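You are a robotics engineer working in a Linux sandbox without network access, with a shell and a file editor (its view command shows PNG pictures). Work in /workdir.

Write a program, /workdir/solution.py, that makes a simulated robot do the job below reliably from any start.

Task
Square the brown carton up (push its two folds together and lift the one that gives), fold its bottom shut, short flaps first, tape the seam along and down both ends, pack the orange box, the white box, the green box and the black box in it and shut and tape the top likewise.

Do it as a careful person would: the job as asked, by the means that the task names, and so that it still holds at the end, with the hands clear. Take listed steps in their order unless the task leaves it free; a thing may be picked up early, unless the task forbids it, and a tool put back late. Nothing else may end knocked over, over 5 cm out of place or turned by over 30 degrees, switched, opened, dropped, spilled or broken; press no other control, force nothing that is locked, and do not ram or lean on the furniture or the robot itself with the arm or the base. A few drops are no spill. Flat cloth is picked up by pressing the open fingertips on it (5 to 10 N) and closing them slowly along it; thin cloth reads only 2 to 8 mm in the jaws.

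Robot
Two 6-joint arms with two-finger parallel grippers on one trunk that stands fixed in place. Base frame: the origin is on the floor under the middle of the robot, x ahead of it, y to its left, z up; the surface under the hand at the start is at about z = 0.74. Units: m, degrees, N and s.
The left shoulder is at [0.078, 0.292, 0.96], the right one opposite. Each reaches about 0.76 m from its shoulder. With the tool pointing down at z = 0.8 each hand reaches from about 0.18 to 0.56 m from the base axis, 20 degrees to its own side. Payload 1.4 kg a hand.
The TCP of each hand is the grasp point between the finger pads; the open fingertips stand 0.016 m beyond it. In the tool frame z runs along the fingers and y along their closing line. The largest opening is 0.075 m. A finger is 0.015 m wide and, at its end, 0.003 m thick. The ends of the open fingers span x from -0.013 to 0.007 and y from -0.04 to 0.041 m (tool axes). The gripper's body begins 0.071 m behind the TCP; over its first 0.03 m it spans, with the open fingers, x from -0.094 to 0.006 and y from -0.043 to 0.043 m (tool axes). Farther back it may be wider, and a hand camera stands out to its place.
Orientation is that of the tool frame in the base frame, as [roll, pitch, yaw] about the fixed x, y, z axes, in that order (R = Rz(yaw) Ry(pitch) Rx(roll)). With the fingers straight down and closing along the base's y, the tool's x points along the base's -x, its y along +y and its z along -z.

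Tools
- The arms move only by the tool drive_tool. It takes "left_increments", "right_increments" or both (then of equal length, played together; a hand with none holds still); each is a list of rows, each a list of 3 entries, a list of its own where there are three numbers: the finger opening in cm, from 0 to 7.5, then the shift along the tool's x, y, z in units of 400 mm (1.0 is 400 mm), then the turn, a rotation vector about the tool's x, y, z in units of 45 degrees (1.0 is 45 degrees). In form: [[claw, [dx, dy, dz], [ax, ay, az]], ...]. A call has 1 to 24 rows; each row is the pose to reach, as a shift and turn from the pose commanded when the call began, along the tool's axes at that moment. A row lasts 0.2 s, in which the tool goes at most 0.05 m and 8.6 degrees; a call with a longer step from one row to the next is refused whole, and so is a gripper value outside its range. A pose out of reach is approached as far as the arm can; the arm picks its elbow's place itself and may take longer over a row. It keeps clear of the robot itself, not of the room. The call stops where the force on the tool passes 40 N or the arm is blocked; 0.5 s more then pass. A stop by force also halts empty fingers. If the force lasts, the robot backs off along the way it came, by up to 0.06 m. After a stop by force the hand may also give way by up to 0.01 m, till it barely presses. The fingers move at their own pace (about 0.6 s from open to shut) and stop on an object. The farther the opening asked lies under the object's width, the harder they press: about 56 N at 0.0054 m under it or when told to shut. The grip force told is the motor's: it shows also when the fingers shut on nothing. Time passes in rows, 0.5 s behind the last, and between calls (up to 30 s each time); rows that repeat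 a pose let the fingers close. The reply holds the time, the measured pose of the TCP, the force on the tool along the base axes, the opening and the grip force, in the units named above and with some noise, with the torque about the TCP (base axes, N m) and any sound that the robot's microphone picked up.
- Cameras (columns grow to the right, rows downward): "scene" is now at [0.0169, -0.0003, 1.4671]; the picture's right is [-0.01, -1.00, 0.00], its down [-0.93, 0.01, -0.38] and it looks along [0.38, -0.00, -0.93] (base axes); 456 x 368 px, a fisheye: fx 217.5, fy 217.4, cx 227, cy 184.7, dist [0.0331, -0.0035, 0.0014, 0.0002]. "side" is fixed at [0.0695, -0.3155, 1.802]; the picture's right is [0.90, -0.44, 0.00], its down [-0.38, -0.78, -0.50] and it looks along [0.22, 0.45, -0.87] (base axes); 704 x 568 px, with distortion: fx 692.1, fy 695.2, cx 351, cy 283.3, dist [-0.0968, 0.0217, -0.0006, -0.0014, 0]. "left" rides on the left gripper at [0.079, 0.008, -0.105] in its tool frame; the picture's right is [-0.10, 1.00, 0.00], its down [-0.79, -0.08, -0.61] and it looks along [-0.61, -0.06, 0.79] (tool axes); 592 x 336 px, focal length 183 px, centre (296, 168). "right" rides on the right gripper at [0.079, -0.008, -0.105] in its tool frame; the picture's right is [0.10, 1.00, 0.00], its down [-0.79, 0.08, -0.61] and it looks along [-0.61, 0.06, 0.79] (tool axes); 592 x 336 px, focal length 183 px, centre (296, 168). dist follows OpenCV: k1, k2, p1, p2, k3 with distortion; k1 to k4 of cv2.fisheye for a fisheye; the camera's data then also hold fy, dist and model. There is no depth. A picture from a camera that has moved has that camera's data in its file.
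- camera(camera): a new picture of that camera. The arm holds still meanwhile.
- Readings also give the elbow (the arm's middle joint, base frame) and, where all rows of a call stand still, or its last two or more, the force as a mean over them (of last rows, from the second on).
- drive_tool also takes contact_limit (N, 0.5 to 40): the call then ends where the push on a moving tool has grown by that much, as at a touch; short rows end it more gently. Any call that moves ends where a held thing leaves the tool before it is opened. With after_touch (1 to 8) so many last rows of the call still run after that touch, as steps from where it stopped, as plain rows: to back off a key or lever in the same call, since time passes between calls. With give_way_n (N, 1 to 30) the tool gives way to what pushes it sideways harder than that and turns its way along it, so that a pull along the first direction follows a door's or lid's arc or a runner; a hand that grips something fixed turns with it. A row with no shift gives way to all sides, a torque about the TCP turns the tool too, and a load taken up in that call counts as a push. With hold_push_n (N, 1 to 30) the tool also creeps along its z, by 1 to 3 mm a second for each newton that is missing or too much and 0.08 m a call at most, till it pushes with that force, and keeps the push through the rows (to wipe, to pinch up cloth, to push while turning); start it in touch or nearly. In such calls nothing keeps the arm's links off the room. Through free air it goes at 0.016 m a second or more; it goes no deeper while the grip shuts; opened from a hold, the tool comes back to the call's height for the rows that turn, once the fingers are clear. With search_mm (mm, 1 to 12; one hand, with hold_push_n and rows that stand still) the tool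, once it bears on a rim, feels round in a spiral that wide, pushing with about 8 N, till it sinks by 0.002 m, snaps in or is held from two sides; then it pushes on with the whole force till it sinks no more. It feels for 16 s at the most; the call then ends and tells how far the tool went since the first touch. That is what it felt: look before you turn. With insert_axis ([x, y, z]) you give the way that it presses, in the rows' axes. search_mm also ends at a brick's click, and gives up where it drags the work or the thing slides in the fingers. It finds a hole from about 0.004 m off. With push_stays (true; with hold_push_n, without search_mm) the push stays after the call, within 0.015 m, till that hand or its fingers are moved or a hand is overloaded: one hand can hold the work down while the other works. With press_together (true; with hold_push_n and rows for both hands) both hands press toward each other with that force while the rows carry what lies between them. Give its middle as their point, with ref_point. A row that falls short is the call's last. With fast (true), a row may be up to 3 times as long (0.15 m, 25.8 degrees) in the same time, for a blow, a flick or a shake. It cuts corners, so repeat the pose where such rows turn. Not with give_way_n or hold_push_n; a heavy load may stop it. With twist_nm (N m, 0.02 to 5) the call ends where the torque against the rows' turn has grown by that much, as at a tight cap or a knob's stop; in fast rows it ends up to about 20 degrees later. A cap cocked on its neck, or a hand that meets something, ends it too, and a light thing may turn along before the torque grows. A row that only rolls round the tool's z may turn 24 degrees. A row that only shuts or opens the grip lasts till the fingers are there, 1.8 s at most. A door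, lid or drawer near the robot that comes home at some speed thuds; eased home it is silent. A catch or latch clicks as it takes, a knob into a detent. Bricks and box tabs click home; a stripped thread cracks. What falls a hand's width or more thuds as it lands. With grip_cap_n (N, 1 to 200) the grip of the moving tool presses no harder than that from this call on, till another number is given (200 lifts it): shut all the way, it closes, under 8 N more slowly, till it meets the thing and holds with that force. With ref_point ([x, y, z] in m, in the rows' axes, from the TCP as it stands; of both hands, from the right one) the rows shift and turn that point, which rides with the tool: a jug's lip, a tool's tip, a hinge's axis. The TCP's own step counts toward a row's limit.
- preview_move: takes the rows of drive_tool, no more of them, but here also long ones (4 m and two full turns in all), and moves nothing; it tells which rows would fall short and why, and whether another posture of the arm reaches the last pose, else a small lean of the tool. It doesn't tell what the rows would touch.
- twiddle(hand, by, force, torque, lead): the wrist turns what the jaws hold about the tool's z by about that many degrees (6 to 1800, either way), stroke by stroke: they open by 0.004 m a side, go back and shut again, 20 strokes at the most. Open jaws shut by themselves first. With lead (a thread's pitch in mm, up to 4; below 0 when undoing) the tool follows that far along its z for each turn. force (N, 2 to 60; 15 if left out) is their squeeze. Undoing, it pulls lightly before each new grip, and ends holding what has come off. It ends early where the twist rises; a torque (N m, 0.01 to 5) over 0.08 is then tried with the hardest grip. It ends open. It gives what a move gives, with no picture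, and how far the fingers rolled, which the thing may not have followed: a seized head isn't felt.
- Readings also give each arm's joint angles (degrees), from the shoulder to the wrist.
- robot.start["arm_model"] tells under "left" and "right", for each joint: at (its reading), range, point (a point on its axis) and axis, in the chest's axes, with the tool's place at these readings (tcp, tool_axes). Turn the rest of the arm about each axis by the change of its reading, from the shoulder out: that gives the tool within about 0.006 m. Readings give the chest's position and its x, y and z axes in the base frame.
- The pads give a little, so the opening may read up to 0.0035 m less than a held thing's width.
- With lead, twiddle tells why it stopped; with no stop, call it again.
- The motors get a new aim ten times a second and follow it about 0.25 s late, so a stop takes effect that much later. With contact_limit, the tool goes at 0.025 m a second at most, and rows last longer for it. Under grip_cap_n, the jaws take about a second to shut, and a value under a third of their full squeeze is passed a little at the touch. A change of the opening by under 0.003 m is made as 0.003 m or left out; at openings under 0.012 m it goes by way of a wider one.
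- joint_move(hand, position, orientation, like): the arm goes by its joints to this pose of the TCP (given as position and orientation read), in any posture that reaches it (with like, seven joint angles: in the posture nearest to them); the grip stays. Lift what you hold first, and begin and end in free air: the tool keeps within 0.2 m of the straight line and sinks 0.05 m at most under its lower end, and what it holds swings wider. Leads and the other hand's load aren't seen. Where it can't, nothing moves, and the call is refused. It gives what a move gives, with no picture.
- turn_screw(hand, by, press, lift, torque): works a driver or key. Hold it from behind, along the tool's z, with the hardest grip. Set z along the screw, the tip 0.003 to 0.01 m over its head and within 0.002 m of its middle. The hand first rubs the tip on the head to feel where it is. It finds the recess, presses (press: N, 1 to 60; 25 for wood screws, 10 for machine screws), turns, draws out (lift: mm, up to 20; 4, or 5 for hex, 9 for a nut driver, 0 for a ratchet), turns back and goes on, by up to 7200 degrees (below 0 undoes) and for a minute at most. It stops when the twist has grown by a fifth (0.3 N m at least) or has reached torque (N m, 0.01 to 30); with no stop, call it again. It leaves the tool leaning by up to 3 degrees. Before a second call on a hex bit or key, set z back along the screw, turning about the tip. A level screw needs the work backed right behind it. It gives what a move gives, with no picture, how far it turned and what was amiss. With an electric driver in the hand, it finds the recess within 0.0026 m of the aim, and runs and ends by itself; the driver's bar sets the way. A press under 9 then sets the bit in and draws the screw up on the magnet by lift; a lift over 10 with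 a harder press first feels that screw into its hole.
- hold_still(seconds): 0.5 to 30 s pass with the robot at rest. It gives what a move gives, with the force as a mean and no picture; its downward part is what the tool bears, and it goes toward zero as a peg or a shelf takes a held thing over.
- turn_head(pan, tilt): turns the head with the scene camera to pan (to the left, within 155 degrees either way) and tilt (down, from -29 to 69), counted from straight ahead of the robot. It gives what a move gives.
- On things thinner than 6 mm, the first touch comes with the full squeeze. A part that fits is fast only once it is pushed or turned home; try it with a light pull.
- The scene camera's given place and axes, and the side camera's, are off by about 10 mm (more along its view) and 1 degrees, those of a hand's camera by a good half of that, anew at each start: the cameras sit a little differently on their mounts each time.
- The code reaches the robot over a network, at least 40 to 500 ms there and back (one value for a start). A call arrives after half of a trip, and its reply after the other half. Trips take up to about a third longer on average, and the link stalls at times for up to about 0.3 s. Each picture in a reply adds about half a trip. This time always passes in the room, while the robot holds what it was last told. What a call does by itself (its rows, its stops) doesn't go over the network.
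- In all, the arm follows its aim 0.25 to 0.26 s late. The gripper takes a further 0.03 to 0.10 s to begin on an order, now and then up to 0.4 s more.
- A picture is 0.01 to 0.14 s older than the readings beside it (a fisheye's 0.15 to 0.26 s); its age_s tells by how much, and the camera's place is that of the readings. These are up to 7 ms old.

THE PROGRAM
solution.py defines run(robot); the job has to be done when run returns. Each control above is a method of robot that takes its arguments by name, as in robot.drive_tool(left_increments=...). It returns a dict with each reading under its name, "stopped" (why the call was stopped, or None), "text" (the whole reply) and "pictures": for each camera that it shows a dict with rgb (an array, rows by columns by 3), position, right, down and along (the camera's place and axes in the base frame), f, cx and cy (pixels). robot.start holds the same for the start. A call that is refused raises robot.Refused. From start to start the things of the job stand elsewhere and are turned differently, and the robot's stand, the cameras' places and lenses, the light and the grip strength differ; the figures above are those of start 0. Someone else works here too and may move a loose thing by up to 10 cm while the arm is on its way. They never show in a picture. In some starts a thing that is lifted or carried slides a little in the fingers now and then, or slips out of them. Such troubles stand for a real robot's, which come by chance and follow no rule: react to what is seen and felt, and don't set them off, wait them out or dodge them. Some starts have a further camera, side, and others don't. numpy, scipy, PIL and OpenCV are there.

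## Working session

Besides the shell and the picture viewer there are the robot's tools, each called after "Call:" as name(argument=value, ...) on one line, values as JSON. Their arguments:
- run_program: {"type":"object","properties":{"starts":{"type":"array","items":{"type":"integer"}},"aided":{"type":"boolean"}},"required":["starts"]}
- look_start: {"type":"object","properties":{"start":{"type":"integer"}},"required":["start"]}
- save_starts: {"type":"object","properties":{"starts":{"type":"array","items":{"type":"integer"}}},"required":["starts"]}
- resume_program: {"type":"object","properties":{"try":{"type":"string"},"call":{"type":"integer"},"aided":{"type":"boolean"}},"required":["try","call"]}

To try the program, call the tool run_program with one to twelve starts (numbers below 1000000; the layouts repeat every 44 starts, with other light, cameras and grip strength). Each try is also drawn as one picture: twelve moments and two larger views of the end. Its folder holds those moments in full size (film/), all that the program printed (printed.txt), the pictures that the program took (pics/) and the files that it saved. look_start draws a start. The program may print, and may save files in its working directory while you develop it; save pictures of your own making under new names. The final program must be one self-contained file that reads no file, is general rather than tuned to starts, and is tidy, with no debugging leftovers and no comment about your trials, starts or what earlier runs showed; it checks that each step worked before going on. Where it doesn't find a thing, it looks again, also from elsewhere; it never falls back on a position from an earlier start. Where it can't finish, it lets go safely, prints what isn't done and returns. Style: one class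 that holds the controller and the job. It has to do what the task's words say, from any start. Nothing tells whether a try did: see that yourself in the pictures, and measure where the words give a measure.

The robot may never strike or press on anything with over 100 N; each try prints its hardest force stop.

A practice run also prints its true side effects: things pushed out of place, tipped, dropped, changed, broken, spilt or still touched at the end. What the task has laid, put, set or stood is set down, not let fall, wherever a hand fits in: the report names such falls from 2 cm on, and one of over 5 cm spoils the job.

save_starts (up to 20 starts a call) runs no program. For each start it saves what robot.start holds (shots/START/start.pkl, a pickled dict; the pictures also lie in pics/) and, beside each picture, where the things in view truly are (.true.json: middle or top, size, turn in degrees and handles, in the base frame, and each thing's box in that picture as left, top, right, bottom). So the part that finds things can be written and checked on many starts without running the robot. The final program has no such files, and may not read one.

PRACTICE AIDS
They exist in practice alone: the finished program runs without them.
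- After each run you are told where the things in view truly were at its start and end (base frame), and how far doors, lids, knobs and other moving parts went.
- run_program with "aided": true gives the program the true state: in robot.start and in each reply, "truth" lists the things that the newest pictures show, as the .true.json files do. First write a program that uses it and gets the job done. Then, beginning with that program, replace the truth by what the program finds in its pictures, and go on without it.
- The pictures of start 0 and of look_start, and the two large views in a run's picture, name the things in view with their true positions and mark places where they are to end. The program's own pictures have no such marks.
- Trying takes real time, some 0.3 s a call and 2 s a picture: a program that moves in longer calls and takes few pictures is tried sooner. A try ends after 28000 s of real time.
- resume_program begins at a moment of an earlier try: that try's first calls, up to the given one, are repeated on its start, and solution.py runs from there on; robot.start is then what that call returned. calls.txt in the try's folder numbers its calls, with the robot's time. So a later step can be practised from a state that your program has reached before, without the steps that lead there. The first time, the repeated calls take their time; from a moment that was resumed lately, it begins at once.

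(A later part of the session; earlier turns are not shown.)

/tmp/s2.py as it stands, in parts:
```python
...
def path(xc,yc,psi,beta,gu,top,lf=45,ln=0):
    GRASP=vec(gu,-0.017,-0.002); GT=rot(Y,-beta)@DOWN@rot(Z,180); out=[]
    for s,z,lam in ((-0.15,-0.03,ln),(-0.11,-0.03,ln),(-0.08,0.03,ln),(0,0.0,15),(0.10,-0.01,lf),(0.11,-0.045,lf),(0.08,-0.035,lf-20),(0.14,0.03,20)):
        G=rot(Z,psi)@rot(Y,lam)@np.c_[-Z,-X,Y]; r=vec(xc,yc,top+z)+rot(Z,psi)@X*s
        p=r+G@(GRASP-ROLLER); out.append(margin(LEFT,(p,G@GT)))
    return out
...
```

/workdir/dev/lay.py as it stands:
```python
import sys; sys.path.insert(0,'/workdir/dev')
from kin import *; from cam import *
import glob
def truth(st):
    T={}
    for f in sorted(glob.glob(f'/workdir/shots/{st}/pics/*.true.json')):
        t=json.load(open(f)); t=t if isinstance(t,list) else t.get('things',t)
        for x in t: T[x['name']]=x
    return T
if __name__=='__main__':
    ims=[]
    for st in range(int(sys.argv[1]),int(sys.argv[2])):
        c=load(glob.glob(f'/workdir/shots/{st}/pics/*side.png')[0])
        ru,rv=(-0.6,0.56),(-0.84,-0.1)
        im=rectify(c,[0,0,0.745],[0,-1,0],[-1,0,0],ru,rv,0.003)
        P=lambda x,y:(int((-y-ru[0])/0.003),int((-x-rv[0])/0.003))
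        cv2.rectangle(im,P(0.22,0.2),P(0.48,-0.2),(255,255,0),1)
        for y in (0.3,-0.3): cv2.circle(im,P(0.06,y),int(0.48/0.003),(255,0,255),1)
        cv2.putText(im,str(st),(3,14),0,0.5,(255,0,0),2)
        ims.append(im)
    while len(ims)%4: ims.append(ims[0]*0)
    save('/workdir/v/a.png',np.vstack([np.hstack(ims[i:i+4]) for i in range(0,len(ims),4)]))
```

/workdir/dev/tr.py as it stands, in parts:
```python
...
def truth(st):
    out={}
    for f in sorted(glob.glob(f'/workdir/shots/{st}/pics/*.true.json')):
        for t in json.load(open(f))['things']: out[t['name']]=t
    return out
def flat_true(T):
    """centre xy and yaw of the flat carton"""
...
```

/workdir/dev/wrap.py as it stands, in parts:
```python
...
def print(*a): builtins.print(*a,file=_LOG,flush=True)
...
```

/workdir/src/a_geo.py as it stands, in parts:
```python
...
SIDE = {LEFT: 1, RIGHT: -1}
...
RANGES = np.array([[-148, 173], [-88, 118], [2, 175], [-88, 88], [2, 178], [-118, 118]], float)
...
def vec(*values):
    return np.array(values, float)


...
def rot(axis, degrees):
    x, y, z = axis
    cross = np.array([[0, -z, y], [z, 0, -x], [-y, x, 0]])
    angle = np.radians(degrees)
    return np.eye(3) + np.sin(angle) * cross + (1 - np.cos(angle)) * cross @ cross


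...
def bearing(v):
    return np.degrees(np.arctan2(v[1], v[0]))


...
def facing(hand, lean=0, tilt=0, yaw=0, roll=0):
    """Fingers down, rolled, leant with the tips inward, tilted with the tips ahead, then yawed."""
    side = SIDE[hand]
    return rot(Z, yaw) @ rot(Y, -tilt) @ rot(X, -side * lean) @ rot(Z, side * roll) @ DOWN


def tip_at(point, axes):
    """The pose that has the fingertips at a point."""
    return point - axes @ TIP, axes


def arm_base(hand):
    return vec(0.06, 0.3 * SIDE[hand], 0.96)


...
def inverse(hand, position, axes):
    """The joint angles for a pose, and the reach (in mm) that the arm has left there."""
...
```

```bash
cd /workdir; cat dev/tr.py; python3 - <<'E'
import sys; sys.path.insert(0,'/workdir/dev')
from tr import truth
for st in range(44):
    t=truth(st)
    g=t.get('red tape gun',dict(centre=(0,0),yaw=0))
    print(st,'gun',g['centre'][:2],g['yaw'],'boxes',*[('%.2f,%.2f'%tuple(t[c+' box']['centre'][:2])) if c+' box' in t else '-' for c in ('orange','white','green','black')])
E
python3 dev/lay.py 0 12
```

```text
import json,glob,numpy as np
def truth(st):
    out={}
    for f in sorted(glob.glob(f'/workdir/shots/{st}/pics/*.true.json')):
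        for t in json.load(open(f))['things']: out[t['name']]=t
    return out
def flat_true(T):
    """centre xy and yaw of the flat carton"""
    if isinstance(T,list): T={t['name']:t for t in T}
    off={'back wall':-0.065,'front wall':0.065,'left wall':0.095,'right wall':-0.095}; out=[]
    for n,o in off.items():
        t=T.get('brown carton '+n)
        if t:
            a=np.array(t['axis']); a=a*np.sign(a[0]); yaw=np.arctan2(a[1],a[0])
            out.append(np.r_[np.array(t['centre'][:2])-o*np.array([-np.sin(yaw),np.cos(yaw)]),np.degrees(yaw)])
    return np.mean(out,0) if out else None
0 gun (0, 0) 0 boxes 0.31,-0.10 0.49,0.08 0.47,-0.03 0.49,0.22
1 gun [0.411, 0.339] 12.0 boxes 0.47,-0.16 0.52,-0.07 0.59,0.08 0.51,0.19
2 gun [0.391, 0.434] 12.0 boxes 0.47,-0.05 0.59,0.03 0.51,0.12 0.57,0.21
3 gun [0.544, 0.373] 7.0 boxes 0.73,-0.09 0.71,-0.01 0.57,0.19 0.71,0.23
4 gun [0.329, 0.432] 6.0 boxes 0.46,-0.03 0.56,-0.04 0.55,0.17 0.57,0.30
5 gun [0.488, 0.337] 10.0 boxes 0.67,-0.04 0.57,-0.05 0.51,-0.16 0.67,0.17
6 gun [0.447, 0.386] 4.0 boxes 0.65,-0.09 0.66,0.01 0.57,0.24 0.66,0.23
7 gun [0.428, 0.339] 6.0 boxes 0.46,-0.15 0.48,0.05 0.58,-0.07 0.48,0.15
8 gun [0.482, 0.339] 12.0 boxes 0.66,-0.11 0.59,-0.02 0.61,0.12 0.72,0.01
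9 gun [0.454, 0.295] 12.0 boxes 0.67,-0.14 0.54,-0.10 0.67,0.10 0.61,0.01
10 gun [0.458, 0.383] 7.0 boxes 0.50,-0.10 0.55,0.05 0.53,0.15 0.62,0.15
11 gun [0.493, 0.282] 6.0 boxes 0.46,-0.18 0.51,-0.02 0.60,-0.01 0.50,0.10
12 gun [0.45, 0.365] 3.0 boxes 0.53,-0.08 0.59,-0.00 0.62,0.21 0.58,0.10
13 gun [0.434, 0.371] -1.0 boxes 0.60,-0.11 0.49,0.01 0.42,-0.10 0.54,0.12
14 gun [0.528, 0.328] 8.0 boxes 0.60,-0.18 0.72,0.16 0.68,-0.03 0.63,0.15
15 gun [0.47, 0.283] 9.0 boxes 0.67,-0.15 0.61,-0.03 0.68,0.09 0.60,0.12
16 gun [0.458, 0.316] 3.0 boxes 0.58,-0.15 0.54,0.02 0.53,0.17 0.63,-0.02
17 gun [0.409, 0.379] 10.0 boxes 0.48,-0.09 0.52,0.02 0.57,0.12 0.62,0.22
18 gun [0.453, 0.385] 3.0 boxes 0.67,0.03 0.57,0.08 0.69,0.23 0.59,0.19
19 gun [0.509, 0.279] 10.0 boxes 0.61,-0.14 0.72,-0.07 0.65,0.11 0.73,0.13
20 gun (0, 0) 0 boxes 0.64,-0.16 0.62,-0.03 0.57,0.14 0.68,0.18
21 gun [0.459, 0.329] 10.0 boxes 0.59,-0.10 0.50,-0.16 0.65,0.04 0.62,0.17
22 gun [0.521, 0.285] 11.0 boxes 0.66,-0.19 0.73,0.01 0.59,-0.07 0.56,0.13
23 gun [0.419, 0.287] 9.0 boxes 0.54,-0.17 0.57,-0.07 0.58,0.02 0.52,0.13
24 gun [0.437, 0.377] 3.0 boxes 0.63,-0.07 0.57,0.03 0.56,0.13 0.58,0.24
25 gun [0.39, 0.29] 7.0 boxes 0.58,-0.15 0.49,-0.22 0.53,0.02 0.62,0.10
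26 gun [0.409, 0.329] 10.0 boxes 0.62,-0.15 0.57,0.07 0.61,0.16 0.54,0.18
27 gun [0.586, 0.325] -2.0 boxes 0.68,0.08 0.54,-0.13 0.61,-0.03 0.62,0.18
28 gun [0.492, 0.292] 13.0 boxes 0.53,-0.21 0.61,-0.10 0.72,-0.19 0.68,0.15
29 gun [0.489, 0.333] 6.0 boxes 0.62,-0.15 0.52,-0.16 0.70,0.01 0.72,0.10
30 gun [0.434, 0.343] 5.0 boxes 0.62,-0.04 0.40,-0.16 0.55,0.12 0.67,0.23
31 gun [0.515, 0.376] 7.0 boxes 0.67,-0.11 0.64,-0.02 0.61,0.09 0.56,0.23
32 gun [0.372, 0.375] 5.0 boxes 0.38,-0.07 0.49,-0.01 0.50,0.10 0.54,0.19
33 gun [0.409, 0.329] 10.0 boxes 0.59,-0.12 0.57,0.00 0.59,0.08 0.56,0.17
34 gun [0.508, 0.435] 3.0 boxes 0.61,0.04 0.69,-0.00 0.64,0.18 0.64,0.31
35 gun [0.459, 0.429] 10.0 boxes 0.62,-0.03 0.47,-0.04 0.62,0.19 0.62,0.28
36 gun [0.497, 0.44] 0.0 boxes 0.62,-0.04 0.53,-0.03 0.56,0.18 0.60,0.29
37 gun [0.458, 0.231] 1.0 boxes 0.58,-0.17 0.70,-0.26 0.67,0.08 0.59,-0.02
38 gun (0, 0) 0 boxes 0.66,-0.08 0.61,0.05 0.66,0.17 0.57,0.15
39 gun [0.455, 0.323] 2.0 boxes 0.64,-0.16 0.67,0.00 0.46,-0.17 0.67,0.16
40 gun [0.423, 0.397] 9.0 boxes 0.50,-0.10 0.55,0.04 0.66,-0.04 0.52,0.20
41 gun (0, 0) 0 boxes 0.48,-0.11 0.66,-0.07 0.63,0.10 0.59,0.23
42 gun [0.463, 0.38] 3.0 boxes 0.63,-0.11 0.64,0.03 0.43,-0.12 0.63,0.23
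43 gun [0.409, 0.379] 10.0 boxes 0.54,-0.12 0.60,0.03 0.59,0.14 0.59,0.24
```

View /workdir/v/a.png

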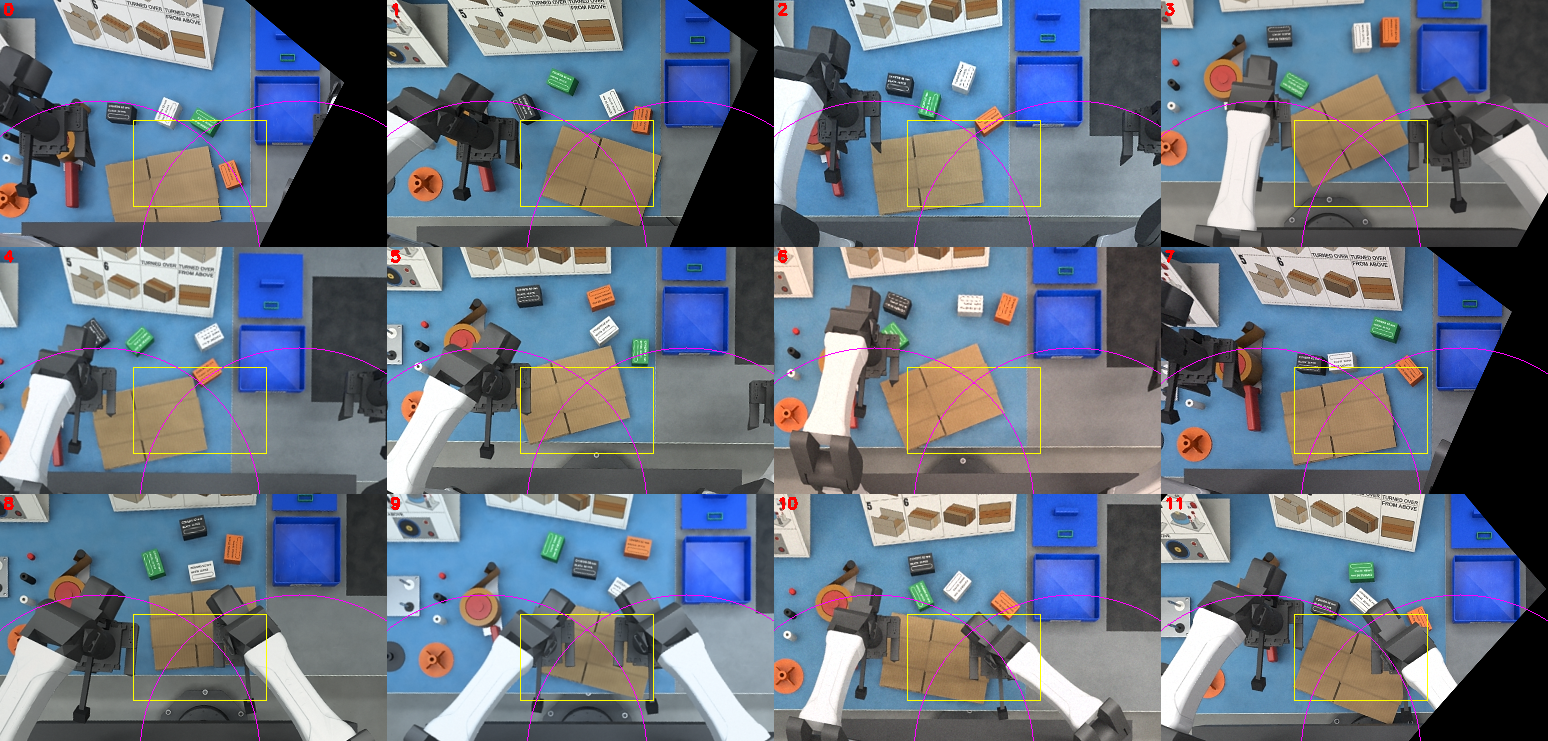

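```bash
cd /workdir
python3 - <<'E'
import sys; sys.path.insert(0,'/workdir/dev')
from tr import truth
import collections
c=collections.Counter()
for st in range(44):
    t=truth(st); c.update(k for k in t if 'carton' not in k)
print(c)
for st in range(0,44):
    t=truth(st); g=t.get('red tape gun',dict(centre=(0,0)))
    print(st,g['centre'][:2],*[(k[:9],v['centre'][:2]) for k,v in sorted(t.items()) if k in('roll hub','white guide roller','black guide roller','blue tote','blue bin')])
E
```

```text
Counter({'orange box': 44, 'white box': 44, 'green box': 44, 'black box': 44, 'red tape gun': 40, 'white guide roller': 15, 'blue case': 14, 'roll hub': 10, 'black guide roller': 4, 'clamp disc': 1, 'guard film roll': 1, 'brake washer': 1, 'red end cap': 1, 'large thumb nut': 1})
0 (0, 0)
1 [0.411, 0.339]
2 [0.391, 0.434]
3 [0.544, 0.373] ('roll hub', [0.39, 0.555])
4 [0.329, 0.432]
5 [0.488, 0.337]
6 [0.447, 0.386]
7 [0.428, 0.339] ('white gui', [0.355, 0.485])
8 [0.482, 0.339] ('roll hub', [0.39, 0.505])
9 [0.454, 0.295] ('roll hub', [0.34, 0.455]) ('white gui', [0.455, 0.435])
10 [0.458, 0.383] ('roll hub', [0.29, 0.555]) ('white gui', [0.405, 0.535])
11 [0.493, 0.282] ('black gui', [0.47, 0.435]) ('white gui', [0.405, 0.435])
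12 [0.45, 0.365]
13 [0.434, 0.371]
14 [0.528, 0.328]
15 [0.47, 0.283] ('roll hub', [0.34, 0.455]) ('white gui', [0.455, 0.435])
16 [0.458, 0.316] ('white gui', [0.405, 0.485])
17 [0.409, 0.379]
18 [0.453, 0.385]
19 [0.509, 0.279]
20 (0, 0)
21 [0.459, 0.329]
22 [0.521, 0.285]
23 [0.419, 0.287] ('roll hub', [0.29, 0.455]) ('white gui', [0.405, 0.435])
24 [0.437, 0.377] ('black gui', [0.47, 0.535]) ('white gui', [0.405, 0.535])
25 [0.39, 0.29]
26 [0.409, 0.329] ('roll hub', [0.29, 0.505]) ('white gui', [0.405, 0.485])
27 [0.586, 0.325] ('roll hub', [0.39, 0.505]) ('white gui', [0.505, 0.485])
28 [0.492, 0.292]
29 [0.489, 0.333]
30 [0.434, 0.343] ('roll hub', [0.34, 0.505]) ('white gui', [0.455, 0.485])
31 [0.515, 0.376]
32 [0.372, 0.375] ('white gui', [0.355, 0.535])
33 [0.409, 0.329] ('black gui', [0.47, 0.485]) ('white gui', [0.405, 0.485])
34 [0.508, 0.435]
35 [0.459, 0.429]
36 [0.497, 0.44]
37 [0.458, 0.231] ('black gui', [0.52, 0.385]) ('roll hub', [0.34, 0.405]) ('white gui', [0.455, 0.385])
38 (0, 0)
39 [0.455, 0.323]
40 [0.423, 0.397] ('white gui', [0.405, 0.535])
41 (0, 0)
42 [0.463, 0.38]
43 [0.409, 0.379]
```

```bash
cd /workdir; for r in 018 021 022 028 029 030 036; do echo "=== $r"; awk '/^def (main|run)\(/{f=1} f' runs/${r}_start26/solution.py | sed '/^def run(robot):$/,$d' ; done; grep -n "def ori" -A3 dev/base.py; tail -45 runs/028_start26/solution.py | head -5
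```

```text
=== 018
def main(b):
    def pts(c,yaw,half,z,F=0,lean=15,tilt=0):
        G=rot('z',yaw)
        return {h:loaded(h,*tip(V(*c,z[h] if isinstance(z,dict) else z)+G@[0,s*half,0],ori(s,lean,tilt,yaw)),G@[0,-s*F,0])+(0,) for h,s in SIDE.items()}
    c=(0.362,-0.033); yaw=-1
    b.go(**pts(c,yaw,0.175,0.80)); b.go(**pts(c,yaw,0.175,0.752),hold=1)
    b.go(**pts(c,yaw,0.175,0.732),step=0.004,hold=2)
    z={h:tipof(b,h)[2]+0.002 for h in HANDS}
    print(z)
    b.go(**pts(c,yaw,0.175,z),hold=1); fixz(b,z)
    b.go(**pts(c,yaw,0.160,z,2),step=0.004,hold=1);fixz(b,z)
    b.go(**pts(c,yaw,0.160,z,7),step=0.004,hold=1);fixz(b,z); b.carton(short=True)
    b.go(**pts((0.37,-0.05),20,0.160,z,7),step=0.012,astep=4,hold=1); b.pic('side'); b.carton(short=True)
    b.go(**pts((0.36,-0.065),0,0.160,z,7),step=0.012,astep=4,hold=1); b.carton(short=True)
    b.go(**pts((0.36,-0.065),0,0.160,z,7,25,0),step=0.012,astep=4,hold=2); b.pic('side'); b.carton()
    b.z=z
    x=0.36; yl=0.095; yr=-0.225
    RL=ori(1,25,0,0); RR=ori(-1,25,0,0)
    def arc(a,F,lift=0):
        t=np.radians(a)
        b.go(left=loaded('left',*tip([x,yl-F*0.00025,z['left']-0.001],RL),[0,-F,-1]),right=loaded('right',*tip([x,yr+F*0.00025+0.13*(1-np.cos(t)),z['right']+lift+0.13*np.sin(t)-0.004*(a>0)],RR),[0,F,F*(lift+0.13*np.sin(t))/(0.19+0.13*np.cos(t))]),step=0.008,astep=3,hold=2)
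        b.carton(a,short=True)
    arc(0,15); arc(0,15,0.015); arc(0,15,0.03); arc(0,20,0.03); arc(0,25,0.03);
=== 021
def main(b):
    x=0.362; yl=0.095; yr=-0.225; zl=0.7385; zr=0.7435
    RR=ori(-1,25)
    b.verbose=False
    def L(F,lean): return loaded('left',*tip([x,yl-F*0.00025,zl],ori(1,lean)),[0,-F,-0.15*F-1])
    def Rt(a,F):
        t=np.radians(a); r=np.interp(a,[30,90,145],[0.13,0.118,0.095])
        if a<90:
            f=V(0,F,F*0.13*np.sin(t)/(0.19+0.13*np.cos(t))); p=V(x,yr+0.13*(1-np.cos(t))+F*0.00025-0.002*a/90,zr-0.003+0.13*np.sin(t)-(0.13-r))
        else:
            f=V(0,F*np.sin(t),F*np.cos(t)); p=V(x,yr+0.128-r*np.cos(t),zr-0.003+r*np.sin(t))
        return loaded('right',*tip(p,RR),f)
    def show(a): print(b.r.n,a,'   tips',tipof(b,'left'),tipof(b,'right'),b.force('left'),b.force('right')); b.carton(a,short=True)
    for grp in ([(17,12,25),(22,8,25),(35,6,28)],[(45,4,31),(60,3,35),(75,3,38),(90,3,40)],[(100,3,40),(110,3,40)]):
        b.go(left=[L(F,l) for a,F,l in grp],right=[Rt(a,F) for a,F,l in grp],step=0.01,astep=3,hold=1); show(grp[-1][0])
    b.go(left=tip([x,yl+0.09,0.82],ori(1,40)),step=0.03); b.go(left=tip([x,yl+0.14,0.93],ori(1,25))); show(110)
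    b.go(right=[Rt(a,3) for a in (120,130,142)],step=0.008,hold=1); show(142)
    b.go(right=[tip([x,yr+0.128-0.097*np.cos(np.radians(a)),0.7405+0.097*np.sin(np.radians(a))],RR) for a in range(135,69,-13)],step=0.01,hold=1); show('rel')
    b.pic('side'); b.carton()
=== 022
def main(b):
    x=0.362; yl=0.095; yr=-0.225; zl=0.7385; zr=0.7435
    RR=ori(-1,25)
    b.verbose=False
    b.r.hold_still(seconds=20)
    b.go(right=[tip([x,yr+0.128-0.097*np.cos(np.radians(a)),0.7405+0.097*np.sin(np.radians(a))],RR) for a in range(135,69,-13)],step=0.01,hold=1)
    b.pic('side'); b.carton(short=True)
    b.verbose=True
    b.go(right=tip([x,-0.17,0.92],RR))
    c=V(0.366,-0.009,0.808); gam=37; op=5.5
    def grip(c,a,half,F=0): return {h:loaded(h,*tip(c+V(0,s*half,0),ori(s,gam,a,0,90)),[0,-s*F,0])+(op,) for h,s in SIDE.items()}
    swing(b,**grip(c+V(-0.02,0,0.08),30,0.16))
    b.go(**grip(c,45,0.115),hold=1); b.pic('side'); b.pic('left')
    b.go(**grip(c,45,0.097,6),step=0.006,hold=2); b.pic('side'); b.carton(short=True)
    def seq(l): return {h:[g[h] for g in l] for h in HANDS}
    b.go(**seq([grip(V(c[0],0,z),a,0.097,6) for a,z in [(45,0.83),(30,0.86),(15,0.88),(0,0.885)]]),step=0.02,astep=5,hold=1); b.pic('side'); b.carton()
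    b.go(**seq([grip(V(c[0],0,z),a,0.097,6) for a,z in [(-20,0.885),(-45,0.865)]]),step=0.02,astep=5,hold=1); b.pic('side'); b.carton()
    b.go(**grip(V(c[0],0,0.848),-45,0.097,6),step=0.005,hold=1); b.carton()
    b.go(**grip(V(c[0],0,0.85),-45,0.125),step=0.01,hold=1); b.pic('side'); b.carton()
=== 028
def main(b):
    b.verbose=False
    b.pic('side')
    f=V(*b.T('brown carton back bottom flap')['centre']); e=f-V(0.0325,0,0)   # free edge
    R=lambda tilt,yaw=0:rot('z',yaw)@rot('y',-tilt)@rot('x',-20)@rot('z',-90)@DOWN
    b.go(right=(b.cmd['right'][0]+V(0,-0.08,0.03),b.cmd['right'][1],0))
    p=e+V(0.025,0.01,0.0); z=R(50)[:,2]
    b.go(left=(b.cmd['left'][0]+UP*0.05,b.cmd['left'][1],7.5))
    swing(b,left=(p-0.03*z+UP*0.06,R(50),7.5),right=(V(0.3,-0.28,0.98),ori(-1,25,15),0)); b.go(left=[(p-0.03*z,R(50)),(p,R(50))],step=0.02,hold=1)
    b.go(left=[(p+V(0.01,0,0.034)*k/6,R(50),7.5-7.5*k/6) for k in range(1,7)],hold=3,tag='close')
    g=p+V(0.01,0,0.034); b.verbose=True
    b.go(left=[(V(g[0],g[1],0.965),R(45)),(V(g[0]+0.02,0.03,1.0),R(30)),(V(0.35,0.05,1.005),R(12)),(V(0.40,0.06,0.99),R(-3)),(V(0.42,0.06,0.975),R(-8))],step=0.02,astep=5,hold=1,tag='90'); b.pic('side'); b.carton()
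    b.go(left=[(V(0.42,0.06,0.93),R(-6))],step=0.005,tag='down',contact_limit=4); b.carton()
    b.go(left=b.cmd['left']+(4,),hold=3,tag='open'); b.verbose=False; b.go(left=(b.cmd['left'][0]+V(-0.005,0.02,0.055),R(0)))
    swing(b,left=(V(0.33,0.2,1.02),ori(1,28,15)))
    b.pic('side'); b.carton()
    l,r=[V(*b.T(f'brown carton {h} wall')['centre']) for h in HANDS]
    c=(l+r)/2; u=unit(l-r); yaw=np.degrees(np.arctan2(-u[0],u[1])); fw=np.cross(u,UP)
    if abs(yaw)>15 or c[2]>0.86: return
    def F(a,f,r=0.05,off=0.003):
        t=np.radians(a); out={}
        for h,s in SIDE.items():
            n=s*u*np.cos(t)+UP*np.sin(t); d=-s*u*np.sin(t)+UP*np.cos(t)
            q=V(c[0],c[1],0.892)+s*0.096*u+r*d+off*n-0.018*fw
            out[h]=loaded(h,*tip(q,ori(s,28,15,yaw)),-f*n)+(0,)
        return out
    def way(ps): return {h:[p[h] for p in ps] for h in HANDS}
    def show(t): print(b.r.n,t,tipof(b,'left').round(3),tipof(b,'right').round(3),b.force('left'),b.force('right'),[(x['name'][13:].replace(' flap',''),x['now']) for x in b.truth if 'now' in x and abs(x['now'])>2],b.T('brown carton')['centre'],b.T('brown carton')['tilt'])
    b.go(**way([F(0,0,0.09,0.03),F(0,0,0.05,0.02),F(0,0,0.05,0.008)]),step=0.02,hold=1,tag='pre'); show('pre')
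    for grp in ([(0,0),(15,1.5)],[(30,2.5)],[(45,2.5)],[(60,2.5),(75,2.5),(90,2.5)],[(105,2.5),(120,2.5)]):
        b.go(**way([F(a,f) for a,f in grp]),step=0.007,hold=1); show(grp[-1])
    b.pic('side'); b.r.hold_still(seconds=2)
    b.go(**way([F(a,0) for a in (120,105,90,75,60,45)]),step=0.01,hold=1); show('rel')
    b.go(**way([F(45,0,0.09,0.06)]),hold=1,tag='rel'); b.pic('side'); show('end')
=== 029
def main(b):
    b.verbose=False
    b.pic('side')
    f=V(*b.T('brown carton back bottom flap')['centre'])
    R=lambda tilt,yaw=0:rot('z',yaw)@rot('y',-tilt)@rot('x',-20)@rot('z',-90)@DOWN
    p=V(f[0],f[1],0.945); z=R(0)[:,2]
    swing(b,right=(V(0.3,-0.25,0.98),ori(-1,45)))
    swing(b,left=(p-0.055*z,R(0),5)); b.go(left=(p,R(0)),step=0.02,hold=1); b.go(left=(p,R(0),0),hold=1); show(b,'grasp')
    b.go(left=[(p+V(-0.003,0,0.02),R(-9)),(V(0.39,0.12,0.965),R(-9,45)),(V(0.36,0.167,0.965),R(-9,90))],step=0.02,astep=6,hold=1); b.pic('side'); show(b,'turn')
    b.go(left=(V(0.36,0.167,0.942),R(-7,90)),step=0.008,hold=1); show(b,'down')
    b.go(left=b.cmd['left']+(4,),hold=1); b.go(left=(b.cmd['left'][0]-0.05*R(0,90)[:,2],R(0,90)))
    swing(b,left=(V(0.35,0.23,1.0),ori(1,40)))
    b.pic('side'); show(b,'free')
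    l=V(*b.T('brown carton back wall')['centre']); r=V(*b.T('brown carton')['centre'])
    c=(l+r)/2; u=unit(l-r); yaw=np.degrees(np.arctan2(-u[0],u[1])); fw=np.cross(u,UP); print(c,yaw)
    if abs(yaw)>15 or c[2]>0.86: return
    b.c=c; b.u=u
    def F(a,f,r=0.05,off=0.003):
        t=np.radians(a); out={}
        for h,s in SIDE.items():
            n=s*u*np.cos(t)+UP*np.sin(t); d=-s*u*np.sin(t)+UP*np.cos(t)
            q=V(c[0],c[1],0.897)+s*0.066*u+r*d+off*n
            out[h]=loaded(h,*tip(q,ori(s,42,0,yaw)),-f*n)+(0,)
        return out
    b.go(**way([F(0,0,0.09,0.04),F(0,0,0.05,0.03),F(0,0,0.05,0.012)]),step=0.02,hold=1,tag='pre'); show(b,'pre')
    for grp in ([(0,0),(10,2)],[(20,4)],[(30,4)],[(45,4)],[(60,4),(75,4)],[(90,6)]):
        b.go(**way([F(a,f) for a,f in grp]),step=0.007,hold=1); show(b,grp[-1])
    b.pic('side'); b.r.hold_still(seconds=3)
    b.go(**way([F(a,0) for a in (90,75,60,45,30)]),step=0.01,hold=1); show(b,'rel')
    b.go(**way([F(30,0,0.08,0.06)]),hold=1,tag='rel'); b.pic('side'); show(b,'end')
=== 030
def main(b):
    b.verbose=False
    b.pic('side')
    l,r=[V(*b.T(f'brown carton {h} wall')['centre']) for h in HANDS]
    c=(l+r)/2; u=unit(l-r); yaw=np.degrees(np.arctan2(-u[0],u[1])); fw=np.cross(u,UP)
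    def F(a,f,r=0.05,off=0.003):
        t=np.radians(a); out={}
        for h,s in SIDE.items():
            n=s*u*np.cos(t)+UP*np.sin(t); d=-s*u*np.sin(t)+UP*np.cos(t)
            q=V(c[0],c[1],0.892)+s*0.096*u+r*d+off*n-0.02*fw
            out[h]=loaded(h,*tip(q,ori(s,np.interp(a,[100,135,165],[28,15,0]),15,yaw)),-f*n)+(0,)
        return out
    b.go(**way([F(60,0)]),step=0.02,hold=1,tag='pre'); show(b,'pre')
    for grp in ([(75,0),(90,1),(105,2),(120,2.5)],[(135,3)],[(150,3.5)],[(165,4)]):
        b.go(**way([F(a,f) for a,f in grp]),step=0.007,hold=1); show(b,grp[-1])
    b.pic('side')
    b.go(**way([F(a,0) for a in (150,135,120,105,90,75,60)]),step=0.012,hold=1); show(b,'rel')
    for T in (10,30):
        b.go(**way([F(a,f) for a,f in [(75,0),(90,1),(105,2),(120,2.5),(135,3),(150,3.5),(165,4)]]),step=0.012,hold=1); show(b,'in')
        b.r.hold_still(seconds=T)
        b.go(**way([F(a,0) for a in (150,135,120,105,90,75,60)]),step=0.012,hold=1); show(b,('rel',T))
    b.note(b.r.hold_still(seconds=10)); show(b,'wait')
    b.go(**way([F(45,0,0.09,0.06)]),hold=1,tag='rel'); b.pic('side'); show(b,'end')
=== 036
def swing(b,step=6,**aims):
    ways={}
    qs={h:(ik(h,*b.cmd[h])[0],ik(h,*a[:2])[0]) for h,a in aims.items()}
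    n=int(max(np.abs(q1-q0).max() for q0,q1 in qs.values())/step)+1
    for h,(q0,q1) in qs.items():
```

```bash
cd /workdir; awk '/^def main\(/{f=1} f' runs/036_start26/solution.py | tail -32 | cut -c1-260; echo; cut -c1-230 runs/021_start26/log.txt | head -30; echo; cut -c1-230 runs/028_start26/log.txt | head -24;  awk '/^def main\(/{f=1} f' runs/020_start26/solution.py | cut -c1-260;  awk '/^def main\(/{f=1} f' runs/034_start26/solution.py | cut -c1-200
```

```text
def main(b):
    b.look('side'); c,yaw=true_carton(b); yaw=0; print(c,yaw); G=rot(Z,yaw)
    def F(a,f,r=0.048,off=0.004):
        out={}
        for h in HANDS:
            s=SIDE[h]; K=G@rot(X,s*a); n=s*K@Y; d=K@Z
            q=V(c[0],c[1],0.8975)+s*0.067*G@Y+r*d+off*n
            out[h]=b.pushing(h,tip_at(q,facing(h,np.interp(a,[10,90],[65,28]),15,yaw)),-f*n)+(0,)
        return out
    way=lambda ps:{h:[p[h] for p in ps] for h in HANDS}
    b.swing(**F(0,0,0.10,0.05)); b.move(**F(0,0,0.048,0.03)); b.settle(**F(0,0,0.048,0.012)); b.show('pre')
    for grp in ([(0,0),(5,2)],[(12,4),(20,6)],[(30,6)],[(45,5)],[(60,5),(75,5)],[(90,6)]):
        b.move(**way([F(a,f) for a,f in grp]),step=0.006,hold=1); b.show(grp[-1])
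    b.look('side'); b.wait(8)
    b.move(**way([F(a,0) for a in (90,75,60,45,30)]),step=0.01,hold=1); b.show('rel')
    b.move(**F(30,0,0.09,0.05)); b.look('side'); b.show('end'); b.mark('creased')

32 35    tips [0.3622 0.0936 0.7388] [ 0.3621 -0.1985  0.8146] [-0.1  4.4  0.7] [ 0.7 -6.1  0.1]
  TRUE 35 left wall=34[0.364, 0.044, 0.782] right wall=34[0.367, -0.148, 0.778] back wall=146[0.366, -0.106, 0.818]
33 90    tips [0.3625 0.0967 0.7377] [ 0.3608 -0.0813  0.8717] [-1.   3.2  1.7] [-1.9 -0.8  9.8]
  TRUE 90 left wall=94[0.363, 0.105, 0.812] right wall=94[0.366, -0.089, 0.809] back wall=86[0.365, 0.012, 0.877]
34 110    tips [0.3649 0.0993 0.7377] [ 0.3587 -0.0408  0.8608] [ 2.4 12.   3.2] [-1.5 -4.1 12. ]
  TRUE 110 left wall=117[0.366, 0.12, 0.811] right wall=117[0.364, -0.073, 0.803] back wall=63[0.365, 0.051, 0.868]
36 110    tips [0.3675 0.2306 0.9276] [ 0.3621 -0.0377  0.8593] [ 0.7 -0.4 -0.8] [0.2 2.  8.3]
  TRUE 110 right wall=117[0.364, -0.071, 0.802] back wall=63[0.367, 0.056, 0.861] left wall=117[0.368, 0.123, 0.801]
37 142    tips [0.3616 0.2328 0.9284] [ 0.3601 -0.0206  0.8143] [-0.1 -0.1 -0.8] [  2.7 -14.4  29.1]
  TRUE 142 right wall=135[0.365, -0.054, 0.791] back wall=45[0.367, 0.088, 0.837] left wall=135[0.368, 0.139, 0.788]
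38 rel    tips [0.3618 0.2329 0.9286] [ 0.3644 -0.13    0.8301] [ 0.8 -0.1 -1.7] [ 1.7  0.9 -0.6]
  TRUE rel right wall=85[0.364, -0.106, 0.808] back wall=95[0.365, -0.015, 0.875] left wall=85[0.367, 0.088, 0.809]
  TRUE  [0.366, -0.003, 0.742] yaw -91.0 tilt 0; back B=0; back T=-1; back wall=95[0.365, -0.015, 0.875]; front B=0; front T=0; inside[0.326, -0.003, 0.808] yaw -91.0 tilt None; left wall=85[0.367, 0.088, 0.809]; right B=0; right 

#48 90 l [0.4244 0.0607 0.9761] err [4.4 0.7 1.1] [ 0.5 -1.2  0.5] F [-2.9  1.1 -1.8] w 0.0025 52.7  
  TRUE  [0.29, 0.051, 0.877] yaw -92.0 tilt 87; back B=-9; back T=-1; back wall=91[0.424, 0.045, 0.884]; front B=0; inside[0.355, 0.05, 0.92] yaw -92.0 tilt None; left B=-0; left T=1; left wall=89[0.36, 0.145, 0.879]; right B=0; r
#50 down l [0.4217 0.0616 0.9684] err [ 1.7  1.6 38.4] [0.8 1.6 0.3] F [-4.   1.7 -1.7] w 0.0025 52.8 stopped in row 4 (left hand): the force on the tool changed by as much 
  TRUE  [0.287, 0.053, 0.871] yaw -92.0 tilt 88; back B=-9; back T=-1; back wall=91[0.42, 0.047, 0.877]; front B=0; inside[0.352, 0.052, 0.913] yaw -92.0 tilt None; left B=-0; left T=1; left wall=89[0.357, 0.147, 0.872]; right B=0
#51 open l [0.4214 0.0629 0.9684] err [-0.3  1.3  0. ] [0.1 0.2 0. ] F [-1.4  0.6 -0.5] w 0.0396 0.0  
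  TRUE  [0.29, 0.05, 0.851] yaw -91.0 tilt 90; back B=-8; back wall=90[0.424, 0.046, 0.851]; front B=0; front T=1; inside[0.357, 0.048, 0.891] yaw -91.0 tilt None; left B=-0; left T=1; left wall=90[0.359, 0.145, 0.851]; right B=0;
55 pre [0.337 0.154 0.945] [ 0.331 -0.058  0.94 ] [-0.3 -0.2  0.3] [-1.6 -2.2  0.4] [('right wall', 89.6), ('left wall', 89.6), ('back bottom', -8.1), ('back wall', 90.4)] [0.29, 0.05, 0.851] 90
56 (15, 1.5) [0.335 0.137 0.942] [ 0.331 -0.041  0.938] [-2.7  3.6  0.3] [-0.7 -2.5  1.4] [('right bottom', 6.8), ('left bottom', 9.6), ('right wall', 89.6), ('left wall', 89.6), ('back bottom', -8.1), ('back wall', 90.4)] [0.289,
57 (30, 2.5) [0.335 0.126 0.938] [ 0.332 -0.034  0.932] [0.  5.1 3.6] [-2.2 -7.7  1.5] [('right bottom', 17.3), ('left bottom', 22.7), ('right wall', 89.6), ('left wall', 89.6), ('back bottom', -8.1), ('back wall', 90.4)] [0.29, 0
58 (45, 2.5) [0.335 0.114 0.931] [ 0.332 -0.021  0.926] [0.8 3.9 4.1] [-2.5 -6.9  3.3] [('right bottom', 40.0), ('left bottom', 39.9), ('right wall', 89.6), ('left wall', 89.6), ('back bottom', -8.1), ('back wall', 90.4)] [0.29, 0
59 (90, 2.5) [0.335 0.096 0.897] [ 0.332 -0.004  0.891] [-0.6  0.   4.8] [-2.8 -2.8  3.4] [('right bottom', 104.5), ('left bottom', 88.6), ('right wall', 89.6), ('left wall', 89.6), ('back bottom', -8.1), ('back wall', 90.4)] [0.2
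60 (120, 2.5) [0.336 0.102 0.87 ] [ 0.333 -0.007  0.866] [-0.1 -0.7  3.6] [-1.3  0.4  2.3] [('right bottom', 134.4), ('left bottom', 122.8), ('right wall', 89.6), ('left wall', 89.6), ('back wall', 90.4), ('back bottom', -8.1)] [0
63 rel [0.339 0.113 0.927] [ 0.337 -0.015  0.926] [-0.4  0.2 -1.7] [-0.3  0.6 -0.1] [('right bottom', 77.3), ('left bottom', 70.8), ('right wall', 89.6), ('left wall', 89.6), ('back bottom', -8.1), ('back wall', 90.4)] [0.291, 0.0
65 end [0.341 0.124 0.996] [ 0.341 -0.026  0.994] [-0.3 -0.8 -2.2] [-0.8  0.5 -1.7] [('right bottom', 77.3), ('left bottom', 70.8), ('back bottom', -8.1), ('right wall', 89.6), ('left wall', 89.6), ('back wall', 90.4)] [0.291, 0.0
def main(b):
    x=0.36; yl=0.095; yr=-0.225
    RL=ori(1,25,0,0); RR=ori(-1,25,0,0)
    z={'left':0.7385,'right':0.7435}
    b.verbose=False
    def arc(a,F,lift=0,gap=0):
        t=np.radians(a)
        b.go(left=loaded('left',*tip([x,yl+gap-F*0.0001,z['left']],RL),[0,-F,-0.15*F]),right=loaded('right',*tip([x,yr-gap+F*0.0001+0.13*(1-np.cos(t)),z['right']+lift+0.13*np.sin(t)],RR),[0,F,F*(lift+0.13*np.sin(t))/(0.19+0.13*np.cos(t))]),step=0.008,astep=3,h
        print(b.r.n,F,'   tips',tipof(b,'left'),tipof(b,'right'),b.force('left'),b.force('right')); b.carton(a,short=True)
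    arc(0,0,gap=0.012); fixz(b,z); 
    arc(0,1,gap=0.002); arc(0,8); arc(0,8,0.03)
    for F in (12,16,20,25,30):
        arc(0,F,0.03)
        if b.T('brown carton left wall')['now']>5: break
def run(robot):
    b=B(robot)
    try: main(b)
    finally: b.r.dump()
def main(b):
    b.robot.turn_head(pan=0,tilt=65)
    b.park(*HANDS)
    v=b.look('scene'); f=b.find_flat(v); print('flat',f)
    for h in HANDS: print(len(b.survey(h,V(*f[:2],TABLE))))
    b.look('scene'); b.mark('surveyed')
```

```bash
cd /workdir
cat > /tmp/s3.py <<'E'
exec(open('/workdir/dev/off.py').read())
out=[]
for st in range(44):
    T=truth(st); f=flat_true(T); g=T.get('red tape gun')
    if g is None: continue
    G=rot(Z,g['yaw']); gc=vec(*g['centre']); pts=[]
    for u in np.linspace(-0.153,-0.024,20): pts.append((u,-0.028))
    for a in np.linspace(0,6.3,40): pts+= [(0.035+0.055*np.cos(a),0.008+0.055*np.sin(a)),(0.1415+0.012*np.cos(a),-0.0505+0.012*np.sin(a))]
    pts=np.array([gc+G@vec(*p,0) for p in pts])
    R=rot(Z,f[2]); loc=(pts-vec(f[0],f[1],0))@R
    def gap(x): 
        m=(loc[:,0]>x-0.02)&(loc[:,0]<x+0.06); return loc[m,1].min()-0.16 if m.any() else 9
    out.append((round(gap(0),3),round(gap(-0.04),3),st,f.round(2),g['centre'][:2]))
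for o in sorted(out,key=lambda o:o[0])[:8]: print(o)
def m(hand,p,R):
    q,reach=inverse(hand,*tip_at(p,R)); return min(reach/2.5,*(q-RANGES[:,0]),*(RANGES[:,1]-q))
def need(hand,p,R):
    ax=rot(Z,bearing(p-arm_base(hand)))@Y
    for t in range(0,60):
        if m(hand,p,rot(ax,-t)@R)>6: return t
    return 99
for psi in (-45,-35):
  for xc in (0.38,0.42):
    for zh in (0.8975,0.8345):
        G=rot(Z,psi); c=vec(xc,0,zh); s=''
        for h in HANDS:
            n=-SIDE[h]*G@X; s+=' short '+h[0]+str([need(h,c+0.097*n+0.05*(Z*np.cos(np.radians(a))-n*np.sin(np.radians(a))),facing(h,np.interp(a,[100,135,165],[28,15,0]),15,psi+90)) for a in (0,45,90,135,165)])
        for h in HANDS:
          for yaw in (-35,-20,-10):
            n=SIDE[h]*G@Y; s+=' long%d '%yaw+h[0]+str([need(h,c+0.067*n+0.05*(Z*np.cos(np.radians(a))-n*np.sin(np.radians(a))),facing(h,np.interp(a,[10,90],[62,28]),15,yaw)) for a in (0,45,90)])
        print(psi,xc,zh,s)
E
python3 /tmp/s3.py
```

```text
Traceback (most recent call last):
  File "/tmp/s3.py", line 10, in <module>
    R=rot(Z,f[2]); loc=(pts-vec(f[0],f[1],0))@R
            ~^^^
TypeError: 'NoneType' object is not subscriptable
```

```bash
cd /workdir; sed -i 's/if g is None: continue/if g is None or f is None: continue/' /tmp/s3.py; python3 /tmp/s3.py
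```

```text
(np.float64(0.052), 9, 16, array([ 0.34,  0.06, 16.26]), [0.458, 0.316])
(np.float64(0.053), np.float64(0.053), 39, array([ 0.43,  0.07, -9.74]), [0.455, 0.323])
(np.float64(0.058), np.float64(0.051), 17, array([0.36, 0.12, 0.  ]), [0.409, 0.379])
(np.float64(0.058), np.float64(0.051), 19, array([0.46, 0.02, 0.  ]), [0.509, 0.279])
(np.float64(0.058), np.float64(0.051), 21, array([0.4 , 0.07, 0.  ]), [0.459, 0.329])
(np.float64(0.058), np.float64(0.051), 33, array([0.36, 0.07, 0.  ]), [0.409, 0.329])
(np.float64(0.058), np.float64(0.051), 35, array([0.4 , 0.17, 0.  ]), [0.459, 0.429])
(np.float64(0.064), np.float64(0.068), 7, array([ 0.32,  0.07, 10.97]), [0.428, 0.339])
-45 0.38 0.8975  short l[0, 0, 0, 0, 0] short r[5, 0, 0, 0, 0] long-35 l[20, 0, 0] long-20 l[0, 0, 0] long-10 l[0, 0, 0] long-35 r[0, 0, 0] long-20 r[0, 0, 0] long-10 r[0, 0, 0]
-45 0.38 0.8345  short l[0, 0, 0, 0, 0] short r[0, 0, 0, 0, 0] long-35 l[11, 0, 0] long-20 l[0, 0, 0] long-10 l[0, 0, 0] long-35 r[0, 0, 0] long-20 r[0, 0, 0] long-10 r[0, 0, 0]
-45 0.42 0.8975  short l[0, 0, 0, 0, 0] short r[13, 7, 2, 0, 0] long-35 l[29, 4, 0] long-20 l[0, 0, 0] long-10 l[0, 0, 0] long-35 r[0, 0, 0] long-20 r[0, 0, 0] long-10 r[0, 0, 0]
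-45 0.42 0.8345  short l[0, 0, 0, 0, 0] short r[6, 1, 0, 0, 0] long-35 l[21, 0, 0] long-20 l[0, 0, 0] long-10 l[0, 0, 0] long-35 r[0, 0, 0] long-20 r[0, 0, 0] long-10 r[0, 0, 0]
-35 0.38 0.8975  short l[0, 0, 0, 0, 0] short r[12, 6, 1, 0, 0] long-35 l[20, 0, 0] long-20 l[0, 0, 0] long-10 l[0, 0, 0] long-35 r[0, 0, 0] long-20 r[0, 0, 0] long-10 r[0, 0, 0]
-35 0.38 0.8345  short l[0, 0, 0, 0, 0] short r[5, 0, 0, 0, 0] long-35 l[9, 0, 0] long-20 l[0, 0, 0] long-10 l[0, 0, 0] long-35 r[0, 0, 0] long-20 r[0, 0, 0] long-10 r[0, 0, 0]
-35 0.42 0.8975  short l[0, 0, 0, 0, 0] short r[21, 14, 9, 0, 0] long-35 l[29, 3, 0] long-20 l[0, 0, 0] long-10 l[0, 0, 0] long-35 r[0, 0, 0] long-20 r[0, 0, 0] long-10 r[0, 0, 0]
-35 0.42 0.8345  short l[0, 0, 0, 0, 0] short r[15, 8, 4, 0, 0] long-35 l[20, 0, 0] long-20 l[0, 0, 0] long-10 l[0, 0, 0] long-35 r[0, 0, 0] long-20 r[0, 0, 0] long-10 r[0, 0, 0]
```

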